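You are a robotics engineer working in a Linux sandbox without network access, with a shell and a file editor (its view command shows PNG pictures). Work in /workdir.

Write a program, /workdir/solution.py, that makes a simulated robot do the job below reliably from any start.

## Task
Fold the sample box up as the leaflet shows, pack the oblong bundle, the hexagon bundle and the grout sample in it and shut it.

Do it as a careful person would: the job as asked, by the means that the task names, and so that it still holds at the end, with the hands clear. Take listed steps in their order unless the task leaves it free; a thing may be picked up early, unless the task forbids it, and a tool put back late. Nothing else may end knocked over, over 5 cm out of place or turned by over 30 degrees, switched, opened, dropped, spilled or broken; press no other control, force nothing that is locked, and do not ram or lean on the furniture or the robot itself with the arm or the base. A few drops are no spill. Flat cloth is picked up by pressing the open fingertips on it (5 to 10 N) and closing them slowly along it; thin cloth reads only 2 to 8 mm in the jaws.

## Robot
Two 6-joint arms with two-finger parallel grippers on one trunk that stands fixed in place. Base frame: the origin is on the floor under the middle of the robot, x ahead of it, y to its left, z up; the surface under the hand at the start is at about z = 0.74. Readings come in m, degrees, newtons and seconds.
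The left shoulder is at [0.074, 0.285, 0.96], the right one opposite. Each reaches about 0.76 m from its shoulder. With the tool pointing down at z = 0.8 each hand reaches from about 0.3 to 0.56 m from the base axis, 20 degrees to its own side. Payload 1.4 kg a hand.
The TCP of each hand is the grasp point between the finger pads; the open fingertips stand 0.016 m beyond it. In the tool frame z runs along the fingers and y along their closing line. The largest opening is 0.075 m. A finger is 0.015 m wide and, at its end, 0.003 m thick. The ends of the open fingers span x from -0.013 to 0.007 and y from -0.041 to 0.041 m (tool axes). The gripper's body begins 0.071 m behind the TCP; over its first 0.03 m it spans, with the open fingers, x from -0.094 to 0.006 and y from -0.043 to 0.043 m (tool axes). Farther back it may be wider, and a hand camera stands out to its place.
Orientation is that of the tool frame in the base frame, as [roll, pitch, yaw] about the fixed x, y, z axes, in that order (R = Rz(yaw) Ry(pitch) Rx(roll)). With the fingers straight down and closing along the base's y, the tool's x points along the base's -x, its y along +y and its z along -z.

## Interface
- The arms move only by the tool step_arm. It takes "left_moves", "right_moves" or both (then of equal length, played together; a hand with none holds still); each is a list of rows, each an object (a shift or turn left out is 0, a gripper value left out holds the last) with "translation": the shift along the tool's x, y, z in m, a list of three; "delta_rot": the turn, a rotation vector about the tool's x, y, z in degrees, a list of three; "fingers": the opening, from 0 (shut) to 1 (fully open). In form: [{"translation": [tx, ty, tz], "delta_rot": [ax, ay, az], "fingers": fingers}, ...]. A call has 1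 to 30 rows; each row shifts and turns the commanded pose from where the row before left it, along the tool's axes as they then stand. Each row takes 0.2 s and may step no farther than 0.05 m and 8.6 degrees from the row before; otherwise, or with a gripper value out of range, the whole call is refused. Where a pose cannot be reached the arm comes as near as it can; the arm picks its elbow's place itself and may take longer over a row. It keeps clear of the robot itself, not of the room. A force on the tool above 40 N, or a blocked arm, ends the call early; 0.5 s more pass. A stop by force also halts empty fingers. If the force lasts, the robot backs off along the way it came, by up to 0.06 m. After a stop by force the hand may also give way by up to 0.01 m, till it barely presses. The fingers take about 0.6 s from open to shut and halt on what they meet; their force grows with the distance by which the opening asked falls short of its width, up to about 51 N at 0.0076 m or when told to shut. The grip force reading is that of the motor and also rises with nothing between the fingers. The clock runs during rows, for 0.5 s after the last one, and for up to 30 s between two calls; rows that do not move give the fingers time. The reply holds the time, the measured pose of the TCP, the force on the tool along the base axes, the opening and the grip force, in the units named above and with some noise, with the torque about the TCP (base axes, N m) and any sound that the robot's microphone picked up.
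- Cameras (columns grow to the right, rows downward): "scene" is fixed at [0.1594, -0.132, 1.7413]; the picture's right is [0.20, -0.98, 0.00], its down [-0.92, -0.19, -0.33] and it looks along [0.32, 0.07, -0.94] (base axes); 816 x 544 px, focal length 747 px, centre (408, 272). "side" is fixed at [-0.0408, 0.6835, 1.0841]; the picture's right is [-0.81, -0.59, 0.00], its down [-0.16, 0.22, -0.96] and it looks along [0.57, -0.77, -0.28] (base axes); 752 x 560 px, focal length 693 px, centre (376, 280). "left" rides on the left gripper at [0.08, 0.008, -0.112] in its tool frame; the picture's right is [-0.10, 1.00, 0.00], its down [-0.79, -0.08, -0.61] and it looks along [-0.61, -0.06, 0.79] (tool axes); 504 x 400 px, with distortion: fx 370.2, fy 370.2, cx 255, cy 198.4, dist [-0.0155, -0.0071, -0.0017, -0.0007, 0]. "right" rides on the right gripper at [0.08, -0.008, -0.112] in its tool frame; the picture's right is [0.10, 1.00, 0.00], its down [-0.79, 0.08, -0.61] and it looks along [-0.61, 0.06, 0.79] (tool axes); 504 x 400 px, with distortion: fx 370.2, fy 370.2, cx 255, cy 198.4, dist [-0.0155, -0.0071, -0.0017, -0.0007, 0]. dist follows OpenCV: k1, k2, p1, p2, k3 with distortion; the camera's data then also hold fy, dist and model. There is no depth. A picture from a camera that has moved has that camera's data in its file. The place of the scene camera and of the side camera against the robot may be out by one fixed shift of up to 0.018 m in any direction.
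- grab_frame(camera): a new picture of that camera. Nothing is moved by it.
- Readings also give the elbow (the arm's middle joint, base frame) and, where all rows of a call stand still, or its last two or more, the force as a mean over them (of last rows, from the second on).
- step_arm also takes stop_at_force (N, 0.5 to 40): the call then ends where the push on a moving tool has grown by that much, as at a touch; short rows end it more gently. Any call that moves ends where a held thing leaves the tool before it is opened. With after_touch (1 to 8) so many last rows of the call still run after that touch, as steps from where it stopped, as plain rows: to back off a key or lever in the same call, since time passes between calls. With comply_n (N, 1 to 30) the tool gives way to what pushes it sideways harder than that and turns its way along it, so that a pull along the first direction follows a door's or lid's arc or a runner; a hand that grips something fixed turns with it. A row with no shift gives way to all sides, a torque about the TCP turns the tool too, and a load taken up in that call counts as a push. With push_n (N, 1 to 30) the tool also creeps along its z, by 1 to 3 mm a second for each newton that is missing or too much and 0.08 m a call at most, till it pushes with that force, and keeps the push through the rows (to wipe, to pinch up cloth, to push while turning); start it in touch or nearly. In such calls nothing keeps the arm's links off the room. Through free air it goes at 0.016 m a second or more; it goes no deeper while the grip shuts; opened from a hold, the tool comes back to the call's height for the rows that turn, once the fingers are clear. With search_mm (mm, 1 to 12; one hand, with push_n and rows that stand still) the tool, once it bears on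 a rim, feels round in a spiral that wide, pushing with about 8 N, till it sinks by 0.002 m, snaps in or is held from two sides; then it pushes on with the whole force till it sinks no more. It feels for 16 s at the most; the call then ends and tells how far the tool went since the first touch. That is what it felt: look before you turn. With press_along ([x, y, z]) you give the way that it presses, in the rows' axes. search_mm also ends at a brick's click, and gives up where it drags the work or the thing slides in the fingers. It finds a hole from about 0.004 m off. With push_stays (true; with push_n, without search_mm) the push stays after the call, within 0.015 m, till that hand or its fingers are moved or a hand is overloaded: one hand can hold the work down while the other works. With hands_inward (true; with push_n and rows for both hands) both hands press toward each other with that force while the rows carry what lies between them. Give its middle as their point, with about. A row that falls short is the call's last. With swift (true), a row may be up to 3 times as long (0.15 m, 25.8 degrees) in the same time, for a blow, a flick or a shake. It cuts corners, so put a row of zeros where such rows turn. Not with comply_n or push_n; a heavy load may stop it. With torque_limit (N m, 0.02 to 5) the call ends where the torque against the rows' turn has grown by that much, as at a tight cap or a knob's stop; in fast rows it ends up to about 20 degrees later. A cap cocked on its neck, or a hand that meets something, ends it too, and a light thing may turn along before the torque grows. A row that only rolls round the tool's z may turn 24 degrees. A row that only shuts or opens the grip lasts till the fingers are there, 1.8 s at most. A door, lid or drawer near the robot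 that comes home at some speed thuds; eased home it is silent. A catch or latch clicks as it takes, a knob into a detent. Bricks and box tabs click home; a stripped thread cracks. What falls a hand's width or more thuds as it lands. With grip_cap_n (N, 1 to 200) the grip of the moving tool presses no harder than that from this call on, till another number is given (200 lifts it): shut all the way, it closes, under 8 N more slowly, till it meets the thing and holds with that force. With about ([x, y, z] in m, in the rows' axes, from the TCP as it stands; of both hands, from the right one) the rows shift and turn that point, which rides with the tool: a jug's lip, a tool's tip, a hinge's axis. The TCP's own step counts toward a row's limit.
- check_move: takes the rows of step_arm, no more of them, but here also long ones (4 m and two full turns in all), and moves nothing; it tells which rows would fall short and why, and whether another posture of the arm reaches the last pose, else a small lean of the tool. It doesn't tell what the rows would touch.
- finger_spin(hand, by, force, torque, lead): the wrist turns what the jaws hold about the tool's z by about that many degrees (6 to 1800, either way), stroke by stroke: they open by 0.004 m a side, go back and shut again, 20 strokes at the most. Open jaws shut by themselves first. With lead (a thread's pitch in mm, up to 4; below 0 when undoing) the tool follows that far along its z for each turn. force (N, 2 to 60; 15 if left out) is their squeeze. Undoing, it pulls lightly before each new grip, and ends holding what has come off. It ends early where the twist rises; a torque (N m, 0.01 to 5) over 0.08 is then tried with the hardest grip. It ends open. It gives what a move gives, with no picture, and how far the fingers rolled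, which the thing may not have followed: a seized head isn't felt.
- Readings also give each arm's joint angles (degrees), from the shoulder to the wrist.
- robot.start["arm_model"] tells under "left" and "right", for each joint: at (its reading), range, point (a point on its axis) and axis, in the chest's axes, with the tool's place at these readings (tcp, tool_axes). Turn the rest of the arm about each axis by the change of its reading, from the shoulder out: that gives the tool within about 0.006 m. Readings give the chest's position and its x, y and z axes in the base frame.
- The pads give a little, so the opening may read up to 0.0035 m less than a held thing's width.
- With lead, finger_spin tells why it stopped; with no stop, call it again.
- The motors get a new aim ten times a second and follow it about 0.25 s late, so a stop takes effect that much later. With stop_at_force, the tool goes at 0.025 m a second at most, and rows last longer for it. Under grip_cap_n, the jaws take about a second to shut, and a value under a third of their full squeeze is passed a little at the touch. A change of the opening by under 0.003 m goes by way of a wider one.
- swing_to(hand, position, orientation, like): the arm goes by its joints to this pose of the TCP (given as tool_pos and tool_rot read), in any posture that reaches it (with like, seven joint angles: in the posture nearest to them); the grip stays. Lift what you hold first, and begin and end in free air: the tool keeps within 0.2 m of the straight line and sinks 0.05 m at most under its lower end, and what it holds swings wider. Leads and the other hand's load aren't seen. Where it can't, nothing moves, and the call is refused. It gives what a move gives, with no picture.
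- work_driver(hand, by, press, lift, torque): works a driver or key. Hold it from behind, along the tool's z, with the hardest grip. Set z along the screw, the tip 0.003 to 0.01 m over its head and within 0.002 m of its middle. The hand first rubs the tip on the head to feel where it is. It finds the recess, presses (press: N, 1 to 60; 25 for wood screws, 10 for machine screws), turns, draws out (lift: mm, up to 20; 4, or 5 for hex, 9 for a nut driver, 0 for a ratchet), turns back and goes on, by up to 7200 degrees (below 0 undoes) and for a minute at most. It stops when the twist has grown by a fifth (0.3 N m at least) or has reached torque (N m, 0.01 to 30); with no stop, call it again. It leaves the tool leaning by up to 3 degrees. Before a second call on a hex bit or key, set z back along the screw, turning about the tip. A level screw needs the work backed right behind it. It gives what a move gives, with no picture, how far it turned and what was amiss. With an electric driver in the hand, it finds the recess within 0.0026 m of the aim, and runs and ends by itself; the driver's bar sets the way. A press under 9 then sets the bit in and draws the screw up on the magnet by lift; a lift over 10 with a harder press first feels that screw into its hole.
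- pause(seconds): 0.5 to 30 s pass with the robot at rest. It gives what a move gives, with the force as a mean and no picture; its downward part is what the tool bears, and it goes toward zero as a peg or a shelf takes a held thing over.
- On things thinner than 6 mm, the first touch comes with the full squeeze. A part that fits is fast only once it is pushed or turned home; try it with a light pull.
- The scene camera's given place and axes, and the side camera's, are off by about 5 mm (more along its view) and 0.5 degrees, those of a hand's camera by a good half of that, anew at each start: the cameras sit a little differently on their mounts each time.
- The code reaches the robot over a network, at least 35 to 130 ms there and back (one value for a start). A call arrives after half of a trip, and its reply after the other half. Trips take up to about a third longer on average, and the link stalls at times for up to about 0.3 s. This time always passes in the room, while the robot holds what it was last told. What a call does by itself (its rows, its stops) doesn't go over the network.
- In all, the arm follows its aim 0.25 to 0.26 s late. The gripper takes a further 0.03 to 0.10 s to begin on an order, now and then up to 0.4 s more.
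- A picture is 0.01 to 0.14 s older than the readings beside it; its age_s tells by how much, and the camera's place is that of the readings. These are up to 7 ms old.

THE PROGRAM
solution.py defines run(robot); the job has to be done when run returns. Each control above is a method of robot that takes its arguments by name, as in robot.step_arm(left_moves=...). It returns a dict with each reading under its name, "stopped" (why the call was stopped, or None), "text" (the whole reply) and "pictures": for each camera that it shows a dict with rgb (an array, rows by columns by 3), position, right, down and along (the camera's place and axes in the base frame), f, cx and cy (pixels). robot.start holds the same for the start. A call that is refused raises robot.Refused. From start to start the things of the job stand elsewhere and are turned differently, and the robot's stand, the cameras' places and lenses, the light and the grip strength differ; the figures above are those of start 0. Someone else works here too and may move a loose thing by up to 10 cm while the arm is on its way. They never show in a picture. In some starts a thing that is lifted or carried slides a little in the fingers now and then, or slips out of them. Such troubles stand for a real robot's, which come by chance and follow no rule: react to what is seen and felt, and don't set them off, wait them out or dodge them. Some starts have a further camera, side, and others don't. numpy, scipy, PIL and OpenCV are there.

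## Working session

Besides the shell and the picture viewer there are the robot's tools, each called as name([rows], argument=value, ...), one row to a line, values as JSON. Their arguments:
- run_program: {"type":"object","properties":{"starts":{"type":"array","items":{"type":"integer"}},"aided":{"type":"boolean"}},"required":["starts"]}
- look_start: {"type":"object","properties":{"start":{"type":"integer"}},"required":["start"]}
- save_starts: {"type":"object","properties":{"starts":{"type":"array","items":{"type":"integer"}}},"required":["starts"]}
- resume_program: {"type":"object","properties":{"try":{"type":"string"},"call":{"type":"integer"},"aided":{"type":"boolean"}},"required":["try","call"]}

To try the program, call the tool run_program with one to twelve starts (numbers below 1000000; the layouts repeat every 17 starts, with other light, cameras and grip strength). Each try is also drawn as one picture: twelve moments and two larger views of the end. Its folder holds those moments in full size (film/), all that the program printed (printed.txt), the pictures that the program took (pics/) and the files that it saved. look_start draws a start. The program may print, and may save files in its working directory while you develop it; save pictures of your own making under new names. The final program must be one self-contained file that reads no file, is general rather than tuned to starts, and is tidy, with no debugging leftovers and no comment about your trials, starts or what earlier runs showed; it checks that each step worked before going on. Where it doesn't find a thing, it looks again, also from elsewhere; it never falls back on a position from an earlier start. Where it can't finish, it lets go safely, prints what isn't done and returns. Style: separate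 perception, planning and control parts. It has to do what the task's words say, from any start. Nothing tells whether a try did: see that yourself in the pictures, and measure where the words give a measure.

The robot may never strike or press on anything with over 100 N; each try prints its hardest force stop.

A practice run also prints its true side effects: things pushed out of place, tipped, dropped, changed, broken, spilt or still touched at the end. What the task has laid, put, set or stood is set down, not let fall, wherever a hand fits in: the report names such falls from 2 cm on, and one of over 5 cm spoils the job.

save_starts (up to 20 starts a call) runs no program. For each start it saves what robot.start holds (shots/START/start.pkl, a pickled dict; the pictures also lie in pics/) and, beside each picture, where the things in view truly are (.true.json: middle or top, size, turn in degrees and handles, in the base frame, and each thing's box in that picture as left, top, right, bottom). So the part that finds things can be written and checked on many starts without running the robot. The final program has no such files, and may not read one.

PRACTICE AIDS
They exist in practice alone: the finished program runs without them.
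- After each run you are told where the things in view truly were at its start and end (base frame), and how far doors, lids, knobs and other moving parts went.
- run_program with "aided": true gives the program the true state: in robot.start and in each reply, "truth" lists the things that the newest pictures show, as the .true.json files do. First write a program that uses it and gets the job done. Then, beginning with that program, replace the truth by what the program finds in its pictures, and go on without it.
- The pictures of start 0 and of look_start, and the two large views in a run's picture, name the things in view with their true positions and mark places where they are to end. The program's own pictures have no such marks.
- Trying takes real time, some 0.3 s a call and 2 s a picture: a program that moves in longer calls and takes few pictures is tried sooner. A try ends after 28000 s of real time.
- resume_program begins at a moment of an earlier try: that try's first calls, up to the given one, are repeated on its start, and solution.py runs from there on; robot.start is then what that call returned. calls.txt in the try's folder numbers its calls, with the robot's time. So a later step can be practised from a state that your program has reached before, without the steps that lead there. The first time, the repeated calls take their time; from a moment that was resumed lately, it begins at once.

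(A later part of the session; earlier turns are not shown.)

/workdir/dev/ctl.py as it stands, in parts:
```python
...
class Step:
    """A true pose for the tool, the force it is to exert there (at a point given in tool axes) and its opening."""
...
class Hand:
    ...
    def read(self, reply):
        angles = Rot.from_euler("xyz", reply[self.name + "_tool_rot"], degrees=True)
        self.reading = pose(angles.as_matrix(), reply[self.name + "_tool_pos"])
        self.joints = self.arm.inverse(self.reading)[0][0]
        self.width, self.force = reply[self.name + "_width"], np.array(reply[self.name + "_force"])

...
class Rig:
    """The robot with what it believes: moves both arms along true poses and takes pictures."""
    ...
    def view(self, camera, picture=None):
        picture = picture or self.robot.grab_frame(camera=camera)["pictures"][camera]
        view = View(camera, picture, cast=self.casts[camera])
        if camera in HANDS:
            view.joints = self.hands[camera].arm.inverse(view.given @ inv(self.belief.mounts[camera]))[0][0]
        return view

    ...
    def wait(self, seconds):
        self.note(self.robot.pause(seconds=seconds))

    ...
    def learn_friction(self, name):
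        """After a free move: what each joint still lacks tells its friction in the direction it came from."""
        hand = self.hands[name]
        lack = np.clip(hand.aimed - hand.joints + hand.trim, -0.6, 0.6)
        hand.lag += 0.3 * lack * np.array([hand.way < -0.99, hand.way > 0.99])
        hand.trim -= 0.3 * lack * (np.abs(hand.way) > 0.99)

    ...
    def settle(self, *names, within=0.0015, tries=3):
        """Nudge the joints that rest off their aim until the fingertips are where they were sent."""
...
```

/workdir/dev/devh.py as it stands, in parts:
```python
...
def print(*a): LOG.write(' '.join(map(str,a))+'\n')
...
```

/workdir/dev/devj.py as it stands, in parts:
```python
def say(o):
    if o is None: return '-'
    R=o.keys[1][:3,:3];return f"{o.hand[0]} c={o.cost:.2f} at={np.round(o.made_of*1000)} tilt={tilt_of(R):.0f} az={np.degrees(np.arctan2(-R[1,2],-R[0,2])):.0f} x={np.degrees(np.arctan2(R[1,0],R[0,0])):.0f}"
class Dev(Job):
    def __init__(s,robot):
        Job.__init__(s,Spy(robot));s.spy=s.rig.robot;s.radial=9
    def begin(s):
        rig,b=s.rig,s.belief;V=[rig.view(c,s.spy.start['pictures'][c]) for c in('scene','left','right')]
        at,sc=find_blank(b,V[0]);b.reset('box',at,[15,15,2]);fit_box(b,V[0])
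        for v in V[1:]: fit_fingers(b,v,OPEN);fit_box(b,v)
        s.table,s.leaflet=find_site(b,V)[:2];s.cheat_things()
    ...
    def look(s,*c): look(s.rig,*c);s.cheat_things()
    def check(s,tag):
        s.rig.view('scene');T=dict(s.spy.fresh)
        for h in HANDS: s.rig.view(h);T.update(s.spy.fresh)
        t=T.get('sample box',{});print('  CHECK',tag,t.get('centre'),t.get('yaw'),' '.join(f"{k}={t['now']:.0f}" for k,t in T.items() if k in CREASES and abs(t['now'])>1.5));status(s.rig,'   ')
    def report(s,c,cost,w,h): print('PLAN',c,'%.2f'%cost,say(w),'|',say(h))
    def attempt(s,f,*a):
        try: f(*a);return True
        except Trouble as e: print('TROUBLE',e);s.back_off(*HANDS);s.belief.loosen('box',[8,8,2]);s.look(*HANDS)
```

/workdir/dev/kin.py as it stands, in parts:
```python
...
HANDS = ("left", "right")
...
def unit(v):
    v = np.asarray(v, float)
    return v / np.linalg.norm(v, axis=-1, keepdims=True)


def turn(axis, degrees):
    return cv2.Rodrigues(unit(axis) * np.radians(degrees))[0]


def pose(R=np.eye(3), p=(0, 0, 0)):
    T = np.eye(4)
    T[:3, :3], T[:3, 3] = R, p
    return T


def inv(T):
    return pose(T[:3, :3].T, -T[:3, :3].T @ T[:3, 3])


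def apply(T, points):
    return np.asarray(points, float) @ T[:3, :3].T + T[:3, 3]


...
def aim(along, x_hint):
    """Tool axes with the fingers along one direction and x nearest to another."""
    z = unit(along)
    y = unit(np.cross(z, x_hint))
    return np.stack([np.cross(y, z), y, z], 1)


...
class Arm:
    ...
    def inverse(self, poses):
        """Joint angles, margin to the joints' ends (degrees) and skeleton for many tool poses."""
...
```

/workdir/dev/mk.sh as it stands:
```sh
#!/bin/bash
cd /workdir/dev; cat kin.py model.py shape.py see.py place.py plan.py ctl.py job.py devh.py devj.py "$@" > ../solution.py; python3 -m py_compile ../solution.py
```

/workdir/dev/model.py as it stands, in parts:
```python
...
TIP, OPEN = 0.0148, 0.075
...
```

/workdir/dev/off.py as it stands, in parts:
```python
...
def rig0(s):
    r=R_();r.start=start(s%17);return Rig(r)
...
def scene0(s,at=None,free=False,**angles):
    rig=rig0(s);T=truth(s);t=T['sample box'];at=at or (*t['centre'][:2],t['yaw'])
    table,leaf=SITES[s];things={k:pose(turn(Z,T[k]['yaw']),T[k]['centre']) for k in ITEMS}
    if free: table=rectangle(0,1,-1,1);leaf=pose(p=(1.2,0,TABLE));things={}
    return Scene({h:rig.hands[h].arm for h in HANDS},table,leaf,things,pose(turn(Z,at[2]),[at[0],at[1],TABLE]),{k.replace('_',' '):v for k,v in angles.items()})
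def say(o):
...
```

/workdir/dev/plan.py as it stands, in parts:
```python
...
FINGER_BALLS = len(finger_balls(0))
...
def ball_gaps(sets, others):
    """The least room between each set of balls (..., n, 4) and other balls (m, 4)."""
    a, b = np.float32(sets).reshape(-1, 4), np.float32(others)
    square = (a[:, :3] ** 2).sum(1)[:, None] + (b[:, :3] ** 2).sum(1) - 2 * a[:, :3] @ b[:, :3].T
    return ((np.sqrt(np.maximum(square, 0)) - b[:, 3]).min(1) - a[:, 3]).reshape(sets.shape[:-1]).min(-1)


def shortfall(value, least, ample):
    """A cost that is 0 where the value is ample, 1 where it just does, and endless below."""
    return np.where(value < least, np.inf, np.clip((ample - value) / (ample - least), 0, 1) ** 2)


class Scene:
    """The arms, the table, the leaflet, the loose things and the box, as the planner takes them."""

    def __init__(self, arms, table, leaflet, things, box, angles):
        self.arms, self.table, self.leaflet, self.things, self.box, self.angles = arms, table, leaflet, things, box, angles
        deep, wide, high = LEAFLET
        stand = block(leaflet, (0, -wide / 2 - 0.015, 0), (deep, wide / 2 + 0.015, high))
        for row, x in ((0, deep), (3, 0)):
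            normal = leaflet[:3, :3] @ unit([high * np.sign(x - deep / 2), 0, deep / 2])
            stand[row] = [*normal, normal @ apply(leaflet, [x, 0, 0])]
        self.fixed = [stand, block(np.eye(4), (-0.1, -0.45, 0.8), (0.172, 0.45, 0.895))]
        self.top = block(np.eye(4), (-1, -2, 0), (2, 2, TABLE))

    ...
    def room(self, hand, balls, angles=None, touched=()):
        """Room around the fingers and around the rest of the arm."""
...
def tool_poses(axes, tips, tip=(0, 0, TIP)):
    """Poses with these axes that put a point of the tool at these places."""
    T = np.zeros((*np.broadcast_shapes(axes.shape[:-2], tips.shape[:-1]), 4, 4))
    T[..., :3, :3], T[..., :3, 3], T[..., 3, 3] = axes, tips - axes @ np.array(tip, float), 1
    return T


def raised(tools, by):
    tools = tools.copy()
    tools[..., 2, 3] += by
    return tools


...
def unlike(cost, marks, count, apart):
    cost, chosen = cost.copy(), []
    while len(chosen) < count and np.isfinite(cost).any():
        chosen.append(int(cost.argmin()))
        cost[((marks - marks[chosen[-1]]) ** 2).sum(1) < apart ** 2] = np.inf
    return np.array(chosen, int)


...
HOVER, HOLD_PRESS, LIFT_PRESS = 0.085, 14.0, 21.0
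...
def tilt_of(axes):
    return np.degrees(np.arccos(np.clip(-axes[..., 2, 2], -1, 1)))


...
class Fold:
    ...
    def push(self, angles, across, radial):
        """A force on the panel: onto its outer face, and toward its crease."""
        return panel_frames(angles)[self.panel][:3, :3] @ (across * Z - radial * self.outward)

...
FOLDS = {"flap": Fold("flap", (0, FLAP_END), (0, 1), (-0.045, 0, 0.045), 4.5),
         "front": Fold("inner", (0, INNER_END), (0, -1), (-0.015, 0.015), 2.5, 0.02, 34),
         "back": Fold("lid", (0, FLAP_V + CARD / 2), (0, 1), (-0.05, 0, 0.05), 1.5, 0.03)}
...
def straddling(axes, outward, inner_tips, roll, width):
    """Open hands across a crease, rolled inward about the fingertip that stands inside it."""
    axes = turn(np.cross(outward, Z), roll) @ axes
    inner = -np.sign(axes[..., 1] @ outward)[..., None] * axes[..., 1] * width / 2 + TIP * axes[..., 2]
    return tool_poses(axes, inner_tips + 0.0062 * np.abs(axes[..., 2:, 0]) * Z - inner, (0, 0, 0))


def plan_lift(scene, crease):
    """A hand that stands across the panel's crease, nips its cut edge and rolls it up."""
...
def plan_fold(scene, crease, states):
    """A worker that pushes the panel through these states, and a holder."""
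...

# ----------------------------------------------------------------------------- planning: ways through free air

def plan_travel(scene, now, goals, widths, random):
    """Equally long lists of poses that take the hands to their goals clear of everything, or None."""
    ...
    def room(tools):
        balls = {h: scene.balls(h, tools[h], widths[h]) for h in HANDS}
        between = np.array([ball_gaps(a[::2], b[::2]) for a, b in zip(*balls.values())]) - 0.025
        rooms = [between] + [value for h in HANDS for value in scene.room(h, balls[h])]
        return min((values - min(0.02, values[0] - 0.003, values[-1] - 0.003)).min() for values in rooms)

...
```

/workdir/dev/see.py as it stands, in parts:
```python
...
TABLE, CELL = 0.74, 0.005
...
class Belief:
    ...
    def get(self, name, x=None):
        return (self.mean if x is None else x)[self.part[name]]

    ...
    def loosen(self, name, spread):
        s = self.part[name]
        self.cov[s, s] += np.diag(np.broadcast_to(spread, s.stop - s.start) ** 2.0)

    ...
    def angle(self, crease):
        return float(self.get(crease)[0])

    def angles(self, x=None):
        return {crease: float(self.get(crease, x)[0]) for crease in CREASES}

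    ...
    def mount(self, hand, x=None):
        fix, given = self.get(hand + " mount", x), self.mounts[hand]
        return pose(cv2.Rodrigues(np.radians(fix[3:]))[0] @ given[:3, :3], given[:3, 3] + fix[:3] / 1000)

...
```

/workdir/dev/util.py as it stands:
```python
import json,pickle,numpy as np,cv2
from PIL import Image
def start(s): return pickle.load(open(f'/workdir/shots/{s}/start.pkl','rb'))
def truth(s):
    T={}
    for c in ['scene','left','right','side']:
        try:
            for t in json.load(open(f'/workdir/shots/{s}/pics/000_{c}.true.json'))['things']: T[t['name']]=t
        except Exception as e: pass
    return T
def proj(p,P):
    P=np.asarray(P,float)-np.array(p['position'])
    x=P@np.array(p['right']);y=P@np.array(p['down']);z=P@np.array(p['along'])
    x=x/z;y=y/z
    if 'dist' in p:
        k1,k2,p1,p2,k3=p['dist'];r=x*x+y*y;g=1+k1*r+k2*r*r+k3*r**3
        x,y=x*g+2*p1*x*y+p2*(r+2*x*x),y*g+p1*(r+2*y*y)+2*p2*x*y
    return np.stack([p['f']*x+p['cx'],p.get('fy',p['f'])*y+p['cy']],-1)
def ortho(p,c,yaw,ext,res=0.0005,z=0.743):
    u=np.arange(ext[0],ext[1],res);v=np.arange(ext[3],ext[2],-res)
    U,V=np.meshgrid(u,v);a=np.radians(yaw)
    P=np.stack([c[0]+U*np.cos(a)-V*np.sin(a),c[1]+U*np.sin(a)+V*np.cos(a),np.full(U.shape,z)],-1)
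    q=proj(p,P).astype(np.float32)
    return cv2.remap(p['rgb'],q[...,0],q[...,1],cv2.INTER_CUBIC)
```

```bash
cd /workdir/dev; python3 - <<'E'
s=open('plan.py').read()
s=s.replace('''# ----------------------------------------------------------------------------- planning: ways through free air
''','''# ----------------------------------------------------------------------------- planning: looking, and ways through free air

def plan_watch(scene, hand, mount, target, now, avoid=None, distances=(0.3, 0.38), side=None):
    """A pose from which the hand's camera sees the target, clear of other balls and of the scene camera's view."""
    cameras = []
    for azimuth in range(0, 360, 20):
        for elevation in (38, 52, 66, 80):
            along = turn(Z, azimuth) @ turn(Y, elevation) @ X
            for roll in (-35, 0, 35):
                axes = aim(along, np.cross(along, Z)) @ turn(Z, roll)
                cameras += [pose(axes, target - distance * along) for distance in distances]
    cameras = np.array(cameras)
    tools = cameras @ inv(mount)
    joints, margin, _ = scene.arms[hand].inverse(tools)
    cost = shortfall(margin, 8, 25) + np.abs(joints - scene.arms[hand].inverse(now)[0]).max(1) / 150
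    cost += shortfall(tools[:, 2, 3] - TABLE, 0.075, 0.12)
    if side is not None:
        cost += 2 * (1 + cameras[:, :3, 2] @ unit(side))
    index = np.flatnonzero(np.isfinite(cost))
    if not len(index):
        return None
    balls = scene.balls(hand, tools[index], OPEN)
    sight = np.array([[*(target + s * (scene.eye - target)), 0.1 * (1 - s)] for s in np.arange(0.1, 0.6, 0.06)])
    cost = cost[index] + shortfall(np.minimum(*scene.room(hand, balls)), 0.02, 0.05)
    cost += np.clip(-ball_gaps(balls[:, FINGER_BALLS:], sight) / 0.1, 0, None)
    if avoid is not None:
        cost += 2 * shortfall(ball_gaps(balls[:, ::2], avoid[::2]), 0.05, 0.1)
    return tools[index[cost.argmin()]] if np.isfinite(cost.min()) else None

''')
s=s.replace('''    def __init__(self, arms, table, leaflet, things, box, angles):
        self.arms, self.table, self.leaflet, self.things, self.box, self.angles = arms, table, leaflet, things, box, angles
''','''    def __init__(self, arms, eye, table, leaflet, things, box, angles):
        self.arms, self.eye, self.table, self.leaflet = arms, eye, table, leaflet
        self.things, self.box, self.angles = things, box, angles
''')
open('plan.py','w').write(s)
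s=open('off.py').read()
s=s.replace("for h in HANDS},table,leaf","for h in HANDS},np.array(rig.robot.start['pictures']['scene']['position']),table,leaf")
open('off.py','w').write(s)
E
cat > job.py <<'E'


# ----------------------------------------------------------------------------- the job

class Trouble(Exception):
    """A piece of work went wrong; the hands are to back off before anything else is tried."""


NONE = np.zeros(3)


def other(hand):
    return HANDS[hand == "left"]


class Job:
    def __init__(self, robot):
        self.rig = Rig(robot)
        self.belief, self.random = self.rig.belief, np.random.default_rng(1)
        self.eye = np.array(robot.start["pictures"]["scene"]["position"])
        self.things, self.table, self.leaflet = {}, None, None

    def scene(self):
        return Scene(self.belief.arms, self.eye, self.table, self.leaflet, dict(self.things), self.belief.box(),
                     self.belief.angles())

    # -- moving

    def step(self, tool, force=NONE, width=None, at=(0, 0, TIP)):
        """A step given in the box frame."""
        box = self.belief.box()
        return Step(box @ tool, box[:3, :3] @ force, at, None if width is None else width / OPEN)

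    def move(self, speed, options=None, **ways):
        if not self.rig.move(speed, options, **ways):
            raise Trouble("a move was stopped")

    def travel(self, widths, **goals):
        """Take the hands through free air to these poses in the base frame, with these openings."""
        now = {h: self.rig.tool(h) for h in HANDS}
        ways = plan_travel(self.scene(), now, goals, {h: widths.get(h, self.rig.hands[h].width) for h in HANDS}, self.random)
        if ways is None:
            raise Trouble("no free way")
        self.move(0.22, **{h: [Step(T, fingers=widths[h] / OPEN if h in widths else None) for T in way]
                           for h, way in ways.items()})
        for hand in goals:
            self.rig.learn_friction(hand)

    def go_alone(self, option, width, target):
        """One hand goes to where its work begins; the other gets out of the way and watches."""
        idle, box = other(option.hand), self.belief.box()
        watch = plan_watch(self.scene(), idle, self.belief.mount(idle), apply(box, target), self.rig.tool(idle), option.balls)
        if watch is None:
            raise Trouble("no place for the idle hand")
        self.travel({option.hand: width}, **{option.hand: box @ option.keys[0], idle: watch})
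        self.look(idle, option.hand)

    def back_off(self, *hands):
        """Ease off and rise straight up."""
        ways = {}
        for hand in hands:
            tool = self.rig.tool(hand)
            ways[hand] = [Step(tool), Step(raised(tool, max(0.02, TABLE + HOVER - apply(tool, [0, 0, TIP])[2])))]
        self.rig.move(0.12, **ways)

    # -- folding

    def lift(self, crease, seconds):
        """Stand across the crease, nip the flat panel's cut edge and roll it up, so that a finger fits under it."""
        fold, option = FOLDS[crease], plan_lift(self.scene(), crease)
        self.report("lift " + crease, 0, option, None)
        if option is None:
            raise Trouble("no way to lift the " + crease)
        hand, level = option.hand, turn(np.cross(fold.outward, Z), 3) @ option.keys[1][:3, :3]
        inner = np.array([0, -np.sign(level[:, 1] @ fold.outward) * OPEN / 2, TIP])

        def stand(roll, width, press=0.0, up=0.0, asked=None, spread=0.0):
            tool = straddling(level, fold.outward, option.made_of + up * Z, roll, width)
            return self.step(tool, -press * Z, asked, inner * [1, width / OPEN * (1 - 2 * spread), 1])

        self.go_alone(option, OPEN, fold.edge)
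        self.move(0.12, **{hand: stand(-3, OPEN, up=0.012)})
        self.look(hand)
        self.rig.move(0.12, **{hand: stand(-3, OPEN, up=0.012)})
        self.rig.settle(hand)
        self.move(0.03, **{hand: [stand(-3, OPEN, up=-0.003), stand(-3, OPEN, LIFT_PRESS, spread=0.2)]})
        self.check("down")
        self.move(0.03, {"grip_cap_n": 13}, **{hand: [stand(-3, 0.069, LIFT_PRESS, asked=0.06, spread=0.2)] * 7})
        self.check("nipped")
        self.move(0.1, **{hand: stand(fold.roll, 0.066, LIFT_PRESS)})
        self.check("rolled")
        if seconds:
            self.rig.wait(seconds)
            self.check("held")
        self.move(0.1, {"grip_cap_n": 200}, **{hand: [stand(fold.roll, 0.066, 10, asked=OPEN), stand(fold.roll, OPEN),
                                                       stand(10, OPEN, up=0.07)]})
        self.belief.loosen("box", [4, 4, 1])
        self.look(hand, other(hand))

    def take_hold(self, worker, holder):
        box = self.belief.box()
        self.travel({h: 0.0 for h in HANDS}, **{option.hand: box @ option.keys[0] for option in (worker, holder)})
        self.look(worker.hand, holder.hand)
        down = holder.keys[1]
        self.move(0.12, **{holder.hand: self.step(raised(down, 0.012)), worker.hand: self.step(worker.keys[0])})
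        self.move(0.04, **{holder.hand: [self.step(raised(down, -0.003)), self.step(down, -HOLD_PRESS * Z)]})

    def stroke(self, speed, worker, holder, steps):
        """The worker goes through these steps; the holder bears half of their sideways push."""
        held = self.rig.hands[holder.hand].last.tool
        holds = [Step(held, step.force * [-0.5, -0.5, 0] - HOLD_PRESS * Z) for step in steps]
        self.move(speed, **{worker.hand: steps, holder.hand: holds})

    def sweep(self, fold, worker, holder, states, seconds, back_to):
        """Push the panel through these states, keep it there a while, and ease it back."""
        axes, place = worker.keys[1][:3, :3], np.array([worker.made_of])
        at = lambda tip, force=NONE: self.step(tool_poses(axes, tip), force)
        tips = [fold.tips(axes[None], state, place)[0] for state in states]
        outside = tips[0] + (fold.push(states[0], -0.014, 0) if fold.upright else 0.01 * fold.outward)
        self.stroke(0.1, worker, holder, [at(outside)])
        self.check("outside")
        low = [not fold.upright and fold.push(state, 1, 0)[2] > 0.65 for state in states]
        forces = [fold.push(state, fold.force * min(1, i / 3), 2.5 * low[i]) for i, state in enumerate(states)]
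        self.stroke(0.07, worker, holder, [at(tips[0])] + list(map(at, tips, forces)))
        self.check("over")
        if seconds:
            self.rig.wait(seconds)
        eased = range(len(states) - 2, back_to - 1, -1)
        self.stroke(0.1, worker, holder, [at(tips[i], forces[i] * (i - back_to) / len(eased) * 0.8) for i in eased])

    def fold(self, crease, over, seconds):
        fold = FOLDS[crease]
        if not fold.upright and self.belief.angle(crease) < 10:
            self.lift(crease, 3)
            if self.belief.angle(crease) < 10:
                raise Trouble("the " + crease + " did not come up")
        start = self.belief.angle(crease)
        states = lambda count: [{**self.belief.angles(), crease: x} for x in np.linspace(start, over, count)]
        cost, worker, holder = plan_fold(self.scene(), crease, states(5))
        self.report(crease, cost, worker, holder)
        if worker is None:
            raise Trouble("no way to reach the " + crease)
        self.take_hold(worker, holder)
        count = int((over - start) / 9) + 2
        self.sweep(fold, worker, holder, states(count), seconds,
                   max(0, int((0.56 * over - 14 - start) / (over - start) * (count - 1))))
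        self.back_off(worker.hand, holder.hand)
        self.belief.loosen("box", [3, 3, 1])
        self.look(worker.hand, holder.hand)
E
cat > e12.py <<'E'
def run(robot):
    j=Dev(robot);j.begin()
    for c,over,t in (('near',145,8),('far',145,8)):
        j.attempt(j.fold,c,over,t)
    for c in ('near front ear','far front ear','near back ear','far back ear'):
        if j.belief.angle(c.split()[0])>60: j.attempt(j.fold,c,150,2)
    j.attempt(j.lift,'front',5)
E
python3 - <<'E'
s=open('/workdir/dev/devj.py').read()
s=s.replace('''        s.rig.view('scene');T=dict(s.spy.fresh)
        for h in HANDS: s.rig.view(h);T.update(s.spy.fresh)
''','''        T={}
        for h in HANDS: s.rig.view(h);T.update(s.spy.fresh)
''').replace(";s.radial=9","")
open('/workdir/dev/devj.py','w').write(s)
E
./mk.sh e12.py; cat > t3.py <<'E'
exec(open('/workdir/dev/off.py').read())
import time
for s in (0,8,11):
    sc=scene0(s,near=85,far=85);rig=rig0(s)
    for c in ('near front ear','far front ear','near back ear','far back ear'):
        cost,w,h=plan_fold(sc,c,[{c:x} for x in np.linspace(0,150,5)]);print(s,c,round(cost,2),say(w),say(h))
    o=plan_lift(sc,'front');print(say(o));idle=HANDS[o.hand=='left'];t=time.time()
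    print(plan_watch(sc,idle,rig.belief.mount(idle),apply(sc.box,FOLDS['front'].edge),rig.tool(idle),o.balls)*100,time.time()-t)
E
python3 t3.py
```

```text
0 near front ear 0.0 r c=0.00 at=-118.0 tilt=0 az=-180 x=135 l c=0.00 at=[ 50. 110.   3.] tilt=0 az=-180 x=30
0 far front ear 0.33 r c=0.33 at=118.0 tilt=24 az=-158 x=93 l c=0.00 at=[-50. 110.   3.] tilt=0 az=-180 x=180
0 near back ear 0.21 l c=0.14 at=-118.0 tilt=16 az=45 x=69 r c=0.07 at=[   0. -110.    3.] tilt=12 az=-120 x=-151
0 far back ear 0.0 l c=0.00 at=118.0 tilt=0 az=-180 x=180 r c=0.00 at=[ -50. -110.    3.] tilt=0 az=-180 x=90
r c=0.14 at=[ -15. -118.    3.] tilt=14 az=-168 x=179Traceback (most recent call last):
  File "/workdir/dev/t3.py", line 8, in <module>
    print(plan_watch(sc,idle,rig.belief.mount(idle),apply(sc.box,FOLDS['front'].edge),rig.tool(idle),o.balls)*100,time.time()-t)
          ~~~~~~~~~~~~~~~~~~~~~~~~~~~~~~~~~~~~~~~~~~~~~~~~~~~~~~~~~~~~~~~~~~~~~~~~~~~~~~~~~~~~~~~~~~~~~~~~~~~^~~~
TypeError: unsupported operand type(s) for *: 'NoneType' and 'int'
```

```bash
cd /workdir/dev; cat > t4.py <<'E'
exec(open('/workdir/dev/off.py').read())
sc=scene0(0,near=85,far=85);rig=rig0(0);o=plan_lift(sc,'front');hand='left';mount=rig.belief.mount(hand);target=apply(sc.box,FOLDS['front'].edge)
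cameras=[]
for azimuth in range(0, 360, 20):
    for elevation in (38, 52, 66, 80):
        along = turn(Z, azimuth) @ turn(Y, elevation) @ X
        for roll in (-35, 0, 35):
            axes = aim(along, np.cross(along, Z)) @ turn(Z, roll)
            cameras += [pose(axes, target - distance * along) for distance in (0.3,0.38,0.46)]
cameras=np.array(cameras);tools=cameras@inv(mount);j,m,_=sc.arms[hand].inverse(tools);ok=(m>8)&(tools[:,2,3]>TABLE+.075);print(ok.sum())
b=sc.balls(hand,tools[ok],OPEN);r=np.minimum(*sc.room(hand,b));g=ball_gaps(b[:,::2],o.balls[::2]);print(np.sort(g[r>.02])[::-1][:10]*1000)
E
python3 t4.py
```

```text
10
[ 72.1  40.   26.9  -5.4 -11.3 -16.2 -17.8 -18.3 -39.6]
```

```bash
cd /workdir/dev; python3 - <<'E'
s=open('plan.py').read()
i=s.index('def plan_watch');j=s.index('    tools = cameras @ inv(mount)')
s=s[:i]+'''OUTLOOKS = np.array([turn(Z, azimuth) @ turn(Y, elevation) @ aim(X, -Y) @ turn(Z, roll) for azimuth in range(0, 360, 15)
                     for elevation in (28, 40, 52, 66, 80) for roll in (-60, -30, 0, 30, 60)])


def plan_watch(scene, hand, mount, target, now, avoid=None, distance=0.33, side=None):
    """A pose from which the hand's camera sees the target, clear of other balls and of the scene camera's view."""
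    scales = np.repeat([0.8, 1.0, 1.25, 1.5, 1.8], len(OUTLOOKS))
    axes = np.tile(OUTLOOKS, (5, 1, 1))
    cameras = tool_poses(axes, target - distance * scales[:, None] * axes[:, :, 2], (0, 0, 0))
'''+s[j:]
s=s.replace("cost += shortfall(tools[:, 2, 3] - TABLE, 0.075, 0.12)","cost += shortfall(tools[:, 2, 3] - TABLE, 0.075, 0.12) + np.abs(scales - 1) + shortfall(-axes[:, 2, 2], 0.2, 0.7)")
s=s.replace('''    index = np.flatnonzero(np.isfinite(cost))
    if not len(index):
        return None
    balls = scene.balls(hand, tools[index], OPEN)''','''    index = unlike(cost, np.column_stack([cameras[:, :3, 3], tools[:, :3, 3]]), 250, 0.05)
    if not len(index):
        return None
    balls = scene.balls(hand, tools[index], OPEN)''')
open('plan.py','w').write(s)
E
python3 t3.py; ./mk.sh e12.py
```

```text
0 near front ear 0.0 r c=0.00 at=-118.0 tilt=0 az=-180 x=135 l c=0.00 at=[ 50. 110.   3.] tilt=0 az=-180 x=30
0 far front ear 0.33 r c=0.33 at=118.0 tilt=24 az=-158 x=93 l c=0.00 at=[-50. 110.   3.] tilt=0 az=-180 x=180
0 near back ear 0.21 l c=0.14 at=-118.0 tilt=16 az=45 x=69 r c=0.07 at=[   0. -110.    3.] tilt=12 az=-120 x=-151
0 far back ear 0.0 l c=0.00 at=118.0 tilt=0 az=-180 x=180 r c=0.00 at=[ -50. -110.    3.] tilt=0 az=-180 x=90
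r c=0.14 at=[ -15. -118.    3.] tilt=14 az=-168 x=179
[[-54.7 -83.2  -9.3  35.8]
 [-31.9  31.  -89.5   6. ]
 [ 77.4 -46.  -43.5 110.2]
 [  0.    0.    0.  100. ]] 0.03320169448852539
8 near front ear 0.02 r c=0.02 at=-118.0 tilt=0 az=-180 x=135 l c=0.00 at=[ 50. 110.   3.] tilt=0 az=-180 x=30
8 far front ear 0.68 l c=0.49 at=118.0 tilt=24 az=90 x=140 r c=0.08 at=[ -50. -110.    3.] tilt=12 az=-120 x=121
8 near back ear 0.49 l c=0.41 at=-118.0 tilt=24 az=-22 x=-152 r c=0.07 at=[ -50. -110.    3.] tilt=12 az=-150 x=179
8 far back ear 0.0 l c=0.00 at=118.0 tilt=0 az=-180 x=135 r c=0.00 at=[ -50. -110.    3.] tilt=0 az=-180 x=90
r c=0.41 at=[ -15. -118.    3.] tilt=14 az=-168 x=179
[[-44.5 -88.5  14.   31.4]
 [-44.9   8.6 -88.9  15.5]
 [ 77.5 -45.9 -43.5 110.2]
 [  0.    0.    0.  100. ]] 0.02619028091430664
11 near front ear 0.0 r c=0.00 at=-118.0 tilt=0 az=-180 x=158 l c=0.00 at=[-50. 110.   3.] tilt=0 az=-180 x=180
11 far front ear 0.59 r c=0.59 at=118.0 tilt=24 az=-158 x=93 l c=0.00 at=[-50. 110.   3.] tilt=0 az=-180 x=-120
11 near back ear 0.02 l c=0.00 at=-118.0 tilt=0 az=-180 x=-135 r c=0.02 at=[ -50. -110.    3.] tilt=0 az=-180 x=180
11 far back ear 0.0 l c=0.00 at=118.0 tilt=0 az=-180 x=68 r c=0.00 at=[ -50. -110.    3.] tilt=0 az=-180 x=120
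r c=0.17 at=[ -15. -118.    3.] tilt=14 az=-168 x=179
[[-44.5 -88.5  13.9  28.8]
 [-45.    8.6 -88.9   8.9]
 [ 77.5 -45.8 -43.6 110.1]
 [  0.    0.    0.  100. ]] 0.02682185173034668
```

```bash
cd /workdir/dev; python3 - <<'E'
s=open('plan.py').read()
s=s.replace("+ np.abs(scales - 1) + shortfall(-axes[:, 2, 2], 0.2, 0.7)","+ np.abs(scales - 1) + (tilt_of(tools) / 60) ** 2")
s=s.replace("for elevation in (28, 40, 52, 66, 80) for roll in (-60, -30, 0, 30, 60)])","for elevation in (28, 40, 52, 66, 80) for roll in (-50, -25, 0, 25, 50)])")
open('plan.py','w').write(s)
E
python3 t3.py | grep -A3 '\[\['; ./mk.sh e12.py
```

```text
[[-42.7 -90.4  -0.6  35.9]
 [-34.3  16.8 -92.4   6. ]
 [ 83.7 -39.2 -38.2 110.2]
 [  0.    0.    0.  100. ]] 0.026983976364135742
--
[[-32.2 -91.8  23.2  31.5]
 [-44.1  -7.1 -89.5  15.5]
 [ 83.8 -39.  -38.2 110.2]
 [  0.    0.    0.  100. ]] 0.0379488468170166
--
[[-42.5 -90.5  -0.8  34.6]
 [-34.3  16.9 -92.4  13.4]
 [ 83.8 -39.  -38.2 110.1]
 [  0.    0.    0.  100. ]] 0.03646588325500488
```

run_program(starts=[0,8,11], aided=true)

```text
start 0: the program ran to its end; ended at 227 s after 132 calls; force stops 0; side effects: none; picture: runs/019_start0/film.png
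truly, at the start (base frame, m): sample box middle [0.415, -0.011, 0.741], turned 27.0 degrees; oblong bundle middle [0.444, -0.365, 0.75], turned -12.0 degrees; sample box inside top [0.415, -0.009, 0.743], turned 27.0 degrees; hexagon bundle middle [0.358, -0.232, 0.75], turned 76.0 degrees; grout sample middle [0.57, -0.247, 0.755], turned -47.0 degrees; sample box left back ear middle [0.263, 0.033, 0.741], turned to 0.0 degrees (shut 90.0, open 0.0); sample box back wall middle [0.368, 0.085, 0.741], turned to -0.0 degrees (shut 90.0, open 0.0); sample box left lid wing middle [0.225, 0.132, 0.741], turned to 0.0 degrees (shut 90.0, open 0.0); sample box left side middle [0.311, -0.063, 0.741], turned to 0.0 degrees (shut 90.0, open 0.0); sample box lid middle [0.322, 0.177, 0.741], turned to -0.0 degrees (shut 90.0, open 0.0); sample box left front ear middle [0.359, -0.159, 0.741], turned to -0.0 degrees (shut 90.0, open 0.0); sample box right back ear middle [0.472, 0.137, 0.741], turned to 0.0 degrees (shut 90.0, open 0.0); sample box lid flap middle [0.278, 0.264, 0.741], turned to 0.0 degrees (shut 90.0, open 0.0); sample box right lid wing middle [0.416, 0.227, 0.741], turned to 0.0 degrees (shut 90.0, open 0.0); sample box front wall middle [0.463, -0.107, 0.741], turned to -0.0 degrees (shut 90.0, open 0.0); sample box right side middle [0.52, 0.042, 0.741], turned to 0.0 degrees (shut 90.0, open 0.0)
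truly, at the end (base frame, m): sample box middle [0.429, -0.002, 0.742], turned 30.0 degrees; oblong bundle middle [0.444, -0.365, 0.75], turned -12.0 degrees; sample box inside top [0.428, 0.0, 0.743], turned 30.0 degrees; hexagon bundle middle [0.358, -0.232, 0.75], turned 76.0 degrees; grout sample middle [0.57, -0.247, 0.755], turned -47.0 degrees; sample box inner wall middle [0.511, -0.143, 0.75], turned to 6.5 degrees (shut 90.0, open 0.0); sample box wall top middle [0.497, -0.12, 0.742], turned to 10.0 degrees (shut 90.0, open 0.0); sample box front wall middle [0.483, -0.095, 0.742], turned to -0.0 degrees (shut 90.0, open 0.0); sample box left front ear middle [0.383, -0.153, 0.75], turned to 1.3 degrees (shut 90.0, open 0.0); sample box right front ear middle [0.537, -0.034, 0.777], turned to 83.3 degrees (shut 90.0, open 0.0); sample box left side middle [0.329, -0.06, 0.75], turned to 18.4 degrees (shut 90.0, open 0.0); sample box right side middle [0.518, 0.05, 0.764], turned to 63.2 degrees (shut 90.0, open 0.0); sample box right back ear middle [0.456, 0.106, 0.777], turned to 87.2 degrees (shut 90.0, open 0.0); sample box back wall middle [0.375, 0.091, 0.742], turned to -0.0 degrees (shut 90.0, open 0.0); sample box left back ear middle [0.276, 0.033, 0.75], turned to 0.0 degrees (shut 90.0, open 0.0); sample box lid middle [0.324, 0.179, 0.741], turned to 0.0 degrees (shut 90.0, open 0.0)
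truly, parts that move: sample box left back ear turns from 90 (shut) to 0 (open) degrees: 0 at the start, 0 to 0.1 on the way, 0 at the end; sample box back wall turns from 90 (shut) to 0 (open) degrees: -0 at the start, -0.2 to 0.2 on the way, -0 at the end; sample box left lid wing turns from 90 (shut) to 0 (open) degrees: 0 at the start, 0 to 0.1 on the way, 0.1 at the end; sample box left side turns from 90 (shut) to 0 (open) degrees: 0 at the start, 0 to 18.5 on the way, 18.4 at the end; sample box lid turns from 90 (shut) to 0 (open) degrees: -0 at the start, -0.2 to 0.1 on the way, 0 at the end; sample box left front ear turns from 90 (shut) to 0 (open) degrees: -0 at the start, -0 to 1.4 on the way, 1.3 at the end; sample box right back ear turns from 90 (shut) to 0 (open) degrees: 0 at the start, 0 to 154.5 on the way, 87.2 at the end; sample box lid flap turns from 90 (shut) to 0 (open) degrees: 0 at the start, 0 to 0 on the way, 0 at the end

start 8: the program ran to its end; ended at 194 s after 122 calls; force stops 0; side effects: none; picture: runs/019_start8/film.png
truly, at the start (base frame, m): sample box middle [0.395, 0.108, 0.741], turned 39.0 degrees; oblong bundle middle [0.495, -0.144, 0.75], turned -123.0 degrees; sample box inside top [0.394, 0.11, 0.743], turned 39.0 degrees; hexagon bundle middle [0.321, -0.141, 0.75], turned 14.0 degrees; grout sample middle [0.515, -0.251, 0.755], turned -102.0 degrees; sample box left side middle [0.304, 0.035, 0.741], turned to 0.0 degrees (shut 90.0, open 0.0); sample box left back ear middle [0.237, 0.118, 0.741], turned to 0.0 degrees (shut 90.0, open 0.0); sample box back wall middle [0.328, 0.192, 0.741], turned to -0.0 degrees (shut 90.0, open 0.0); sample box left front ear middle [0.371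, -0.049, 0.741], turned to -0.0 degrees (shut 90.0, open 0.0); sample box front wall middle [0.462, 0.024, 0.741], turned to -0.0 degrees (shut 90.0, open 0.0); sample box wall top middle [0.48, 0.002, 0.741], turned to -0.0 degrees (shut 90.0, open 0.0); sample box right side middle [0.487, 0.181, 0.741], turned to -0.0 degrees (shut 90.0, open 0.0); sample box left lid wing middle [0.179, 0.208, 0.741], turned to 0.0 degrees (shut 90.0, open 0.0); sample box inner wall middle [0.498, -0.02, 0.741], turned to -0.0 degrees (shut 90.0, open 0.0); sample box lid middle [0.264, 0.272, 0.741], turned to -0.0 degrees (shut 90.0, open 0.0); sample box right back ear middle [0.42, 0.265, 0.741], turned to 0.0 degrees (shut 90.0, open 0.0)
truly, at the end (base frame, m): sample box middle [0.402, 0.107, 0.742], turned 36.0 degrees; oblong bundle middle [0.495, -0.144, 0.75], turned -123.0 degrees; sample box inside top [0.401, 0.109, 0.743], turned 36.0 degrees; hexagon bundle middle [0.321, -0.141, 0.75], turned 14.0 degrees; grout sample middle [0.515, -0.251, 0.755], turned -102.0 degrees; sample box inner wall middle [0.498, -0.025, 0.749], turned to 2.7 degrees (shut 90.0, open 0.0); sample box wall top middle [0.482, -0.003, 0.742], turned to 11.4 degrees (shut 90.0, open 0.0); sample box front wall middle [0.465, 0.02, 0.741], turned to -0.0 degrees (shut 90.0, open 0.0); sample box left front ear middle [0.392, 0.001, 0.774], turned to 85.8 degrees (shut 90.0, open 0.0); sample box right front ear middle [0.56, 0.088, 0.746], turned to 1.2 degrees (shut 90.0, open 0.0); sample box left side middle [0.322, 0.049, 0.766], turned to 73.3 degrees (shut 90.0, open 0.0); sample box right side middle [0.497, 0.176, 0.746], turned to 9.8 degrees (shut 90.0, open 0.0); sample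 box left back ear middle [0.299, 0.129, 0.774], turned to 90.4 degrees (shut 90.0, open 0.0); sample box back wall middle [0.34, 0.194, 0.741], turned to -0.0 degrees (shut 90.0, open 0.0); leaflet middle [0.725, 0.172, 0.873], turned -88.0 degrees; sample box right back ear middle [0.434, 0.262, 0.746], turned to 0.4 degrees (shut 90.0, open 0.0)
truly, parts that move: sample box left side turns from 90 (shut) to 0 (open) degrees: 0 at the start, 0 to 136.8 on the way, 73.3 at the end; sample box left back ear turns from 90 (shut) to 0 (open) degrees: 0 at the start, -4.5 to 160 on the way, 90.4 at the end; sample box back wall turns from 90 (shut) to 0 (open) degrees: -0 at the start, -0 to 0.1 on the way, -0 at the end; sample box left front ear turns from 90 (shut) to 0 (open) degrees: -0 at the start, -4.5 to 152.7 on the way, 85.8 at the end; sample box front wall turns from 90 (shut) to 0 (open) degrees: -0 at the start, -0.1 to 0.1 on the way, -0 at the end; sample box wall top turns from 90 (shut) to 0 (open) degrees: -0 at the start, -0 to 28.9 on the way, 11.4 at the end; sample box right side turns from 90 (shut) to 0 (open) degrees: -0 at the start, -0 to 9.8 on the way, 9.8 at the end; sample box left lid wing turns from 90 (shut) to 0 (open) degrees: 0 at the start, 0 to 0 on the way, -0 at the end

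start 11: the program ran to its end; ended at 213 s after 127 calls; force stops 1, the hardest at 40 N; side effects: none; picture: runs/019_start11/film.png
truly, at the start (base frame, m): sample box middle [0.436, 0.076, 0.741], turned 16.0 degrees; oblong bundle middle [0.489, -0.234, 0.75], turned -14.0 degrees; sample box inside top [0.435, 0.078, 0.743], turned 16.0 degrees; hexagon bundle middle [0.333, -0.143, 0.75], turned 58.0 degrees; grout sample middle [0.676, -0.193, 0.755], turned -45.0 degrees; sample box left side middle [0.323, 0.044, 0.741], turned to 0.0 degrees (shut 90.0, open 0.0); sample box left back ear middle [0.294, 0.147, 0.741], turned to 0.0 degrees (shut 90.0, open 0.0); sample box left front ear middle [0.353, -0.059, 0.741], turned to -0.0 degrees (shut 90.0, open 0.0); sample box back wall middle [0.406, 0.179, 0.741], turned to -0.0 degrees (shut 90.0, open 0.0); sample box inner wall middle [0.481, -0.082, 0.741], turned to -0.0 degrees (shut 90.0, open 0.0); sample box wall top middle [0.473, -0.055, 0.741], turned to -0.0 degrees (shut 90.0, open 0.0); sample box left lid wing middle [0.275, 0.251, 0.741], turned to 0.0 degrees (shut 90.0, open 0.0); sample box front wall middle [0.465, -0.027, 0.741], turned to -0.0 degrees (shut 90.0, open 0.0); sample box lid middle [0.379, 0.277, 0.741], turned to 0.0 degrees (shut 90.0, open 0.0); sample box right side middle [0.548, 0.108, 0.741], turned to 0.0 degrees (shut 90.0, open 0.0); sample box right back ear middle [0.519, 0.211, 0.741], turned to 0.0 degrees (shut 90.0, open 0.0)
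truly, at the end (base frame, m): sample box middle [0.43, 0.07, 0.742], turned 15.0 degrees; oblong bundle middle [0.489, -0.234, 0.75], turned -14.0 degrees; sample box inside top [0.429, 0.072, 0.743], turned 15.0 degrees; hexagon bundle middle [0.333, -0.143, 0.75], turned 58.0 degrees; grout sample middle [0.676, -0.193, 0.755], turned -45.0 degrees; sample box inner wall middle [0.471, -0.088, 0.749], turned to 1.8 degrees (shut 90.0, open 0.0); sample box wall top middle [0.464, -0.062, 0.742], turned to 11.8 degrees (shut 90.0, open 0.0); sample box front wall middle [0.457, -0.034, 0.741], turned to 0.0 degrees (shut 90.0, open 0.0); sample box left front ear middle [0.381, -0.027, 0.775], turned to 83.4 degrees (shut 90.0, open 0.0); sample box right front ear middle [0.57, -0.004, 0.747], turned to 1.2 degrees (shut 90.0, open 0.0); sample box left side middle [0.333, 0.045, 0.766], turned to 70.9 degrees (shut 90.0, open 0.0); sample box right side middle [0.543, 0.1, 0.746], turned to 9.9 degrees (shut 90.0, open 0.0); sample box left back ear middle [0.339, 0.13, 0.775], turned to 83.6 degrees (shut 90.0, open 0.0); sample box back wall middle [0.403, 0.174, 0.742], turned to -0.0 degrees (shut 90.0, open 0.0); sample box right back ear middle [0.515, 0.203, 0.747], turned to 1.2 degrees (shut 90.0, open 0.0); leaflet middle [0.736, 0.105, 0.873], turned -88.0 degrees
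truly, parts that move: sample box left side turns from 90 (shut) to 0 (open) degrees: 0 at the start, 0 to 137.1 on the way, 70.9 at the end; sample box left back ear turns from 90 (shut) to 0 (open) degrees: 0 at the start, -5.1 to 148.6 on the way, 83.6 at the end; sample box left front ear turns from 90 (shut) to 0 (open) degrees: -0 at the start, -5.1 to 148.5 on the way, 83.4 at the end; sample box back wall turns from 90 (shut) to 0 (open) degrees: -0 at the start, -0.2 to 0.2 on the way, -0 at the end; sample box inner wall turns from 90 (shut) to 0 (open) degrees: -0 at the start, -0.2 to 15.1 on the way, 1.8 at the end; sample box wall top turns from 90 (shut) to 0 (open) degrees: -0 at the start, -0 to 29.6 on the way, 11.8 at the end; sample box left lid wing turns from 90 (shut) to 0 (open) degrees: 0 at the start, 0 to 0 on the way, 0 at the end; sample box front wall turns from 90 (shut) to 0 (open) degrees: -0 at the start, -0.1 to 0.2 on the way, 0 at the end
```

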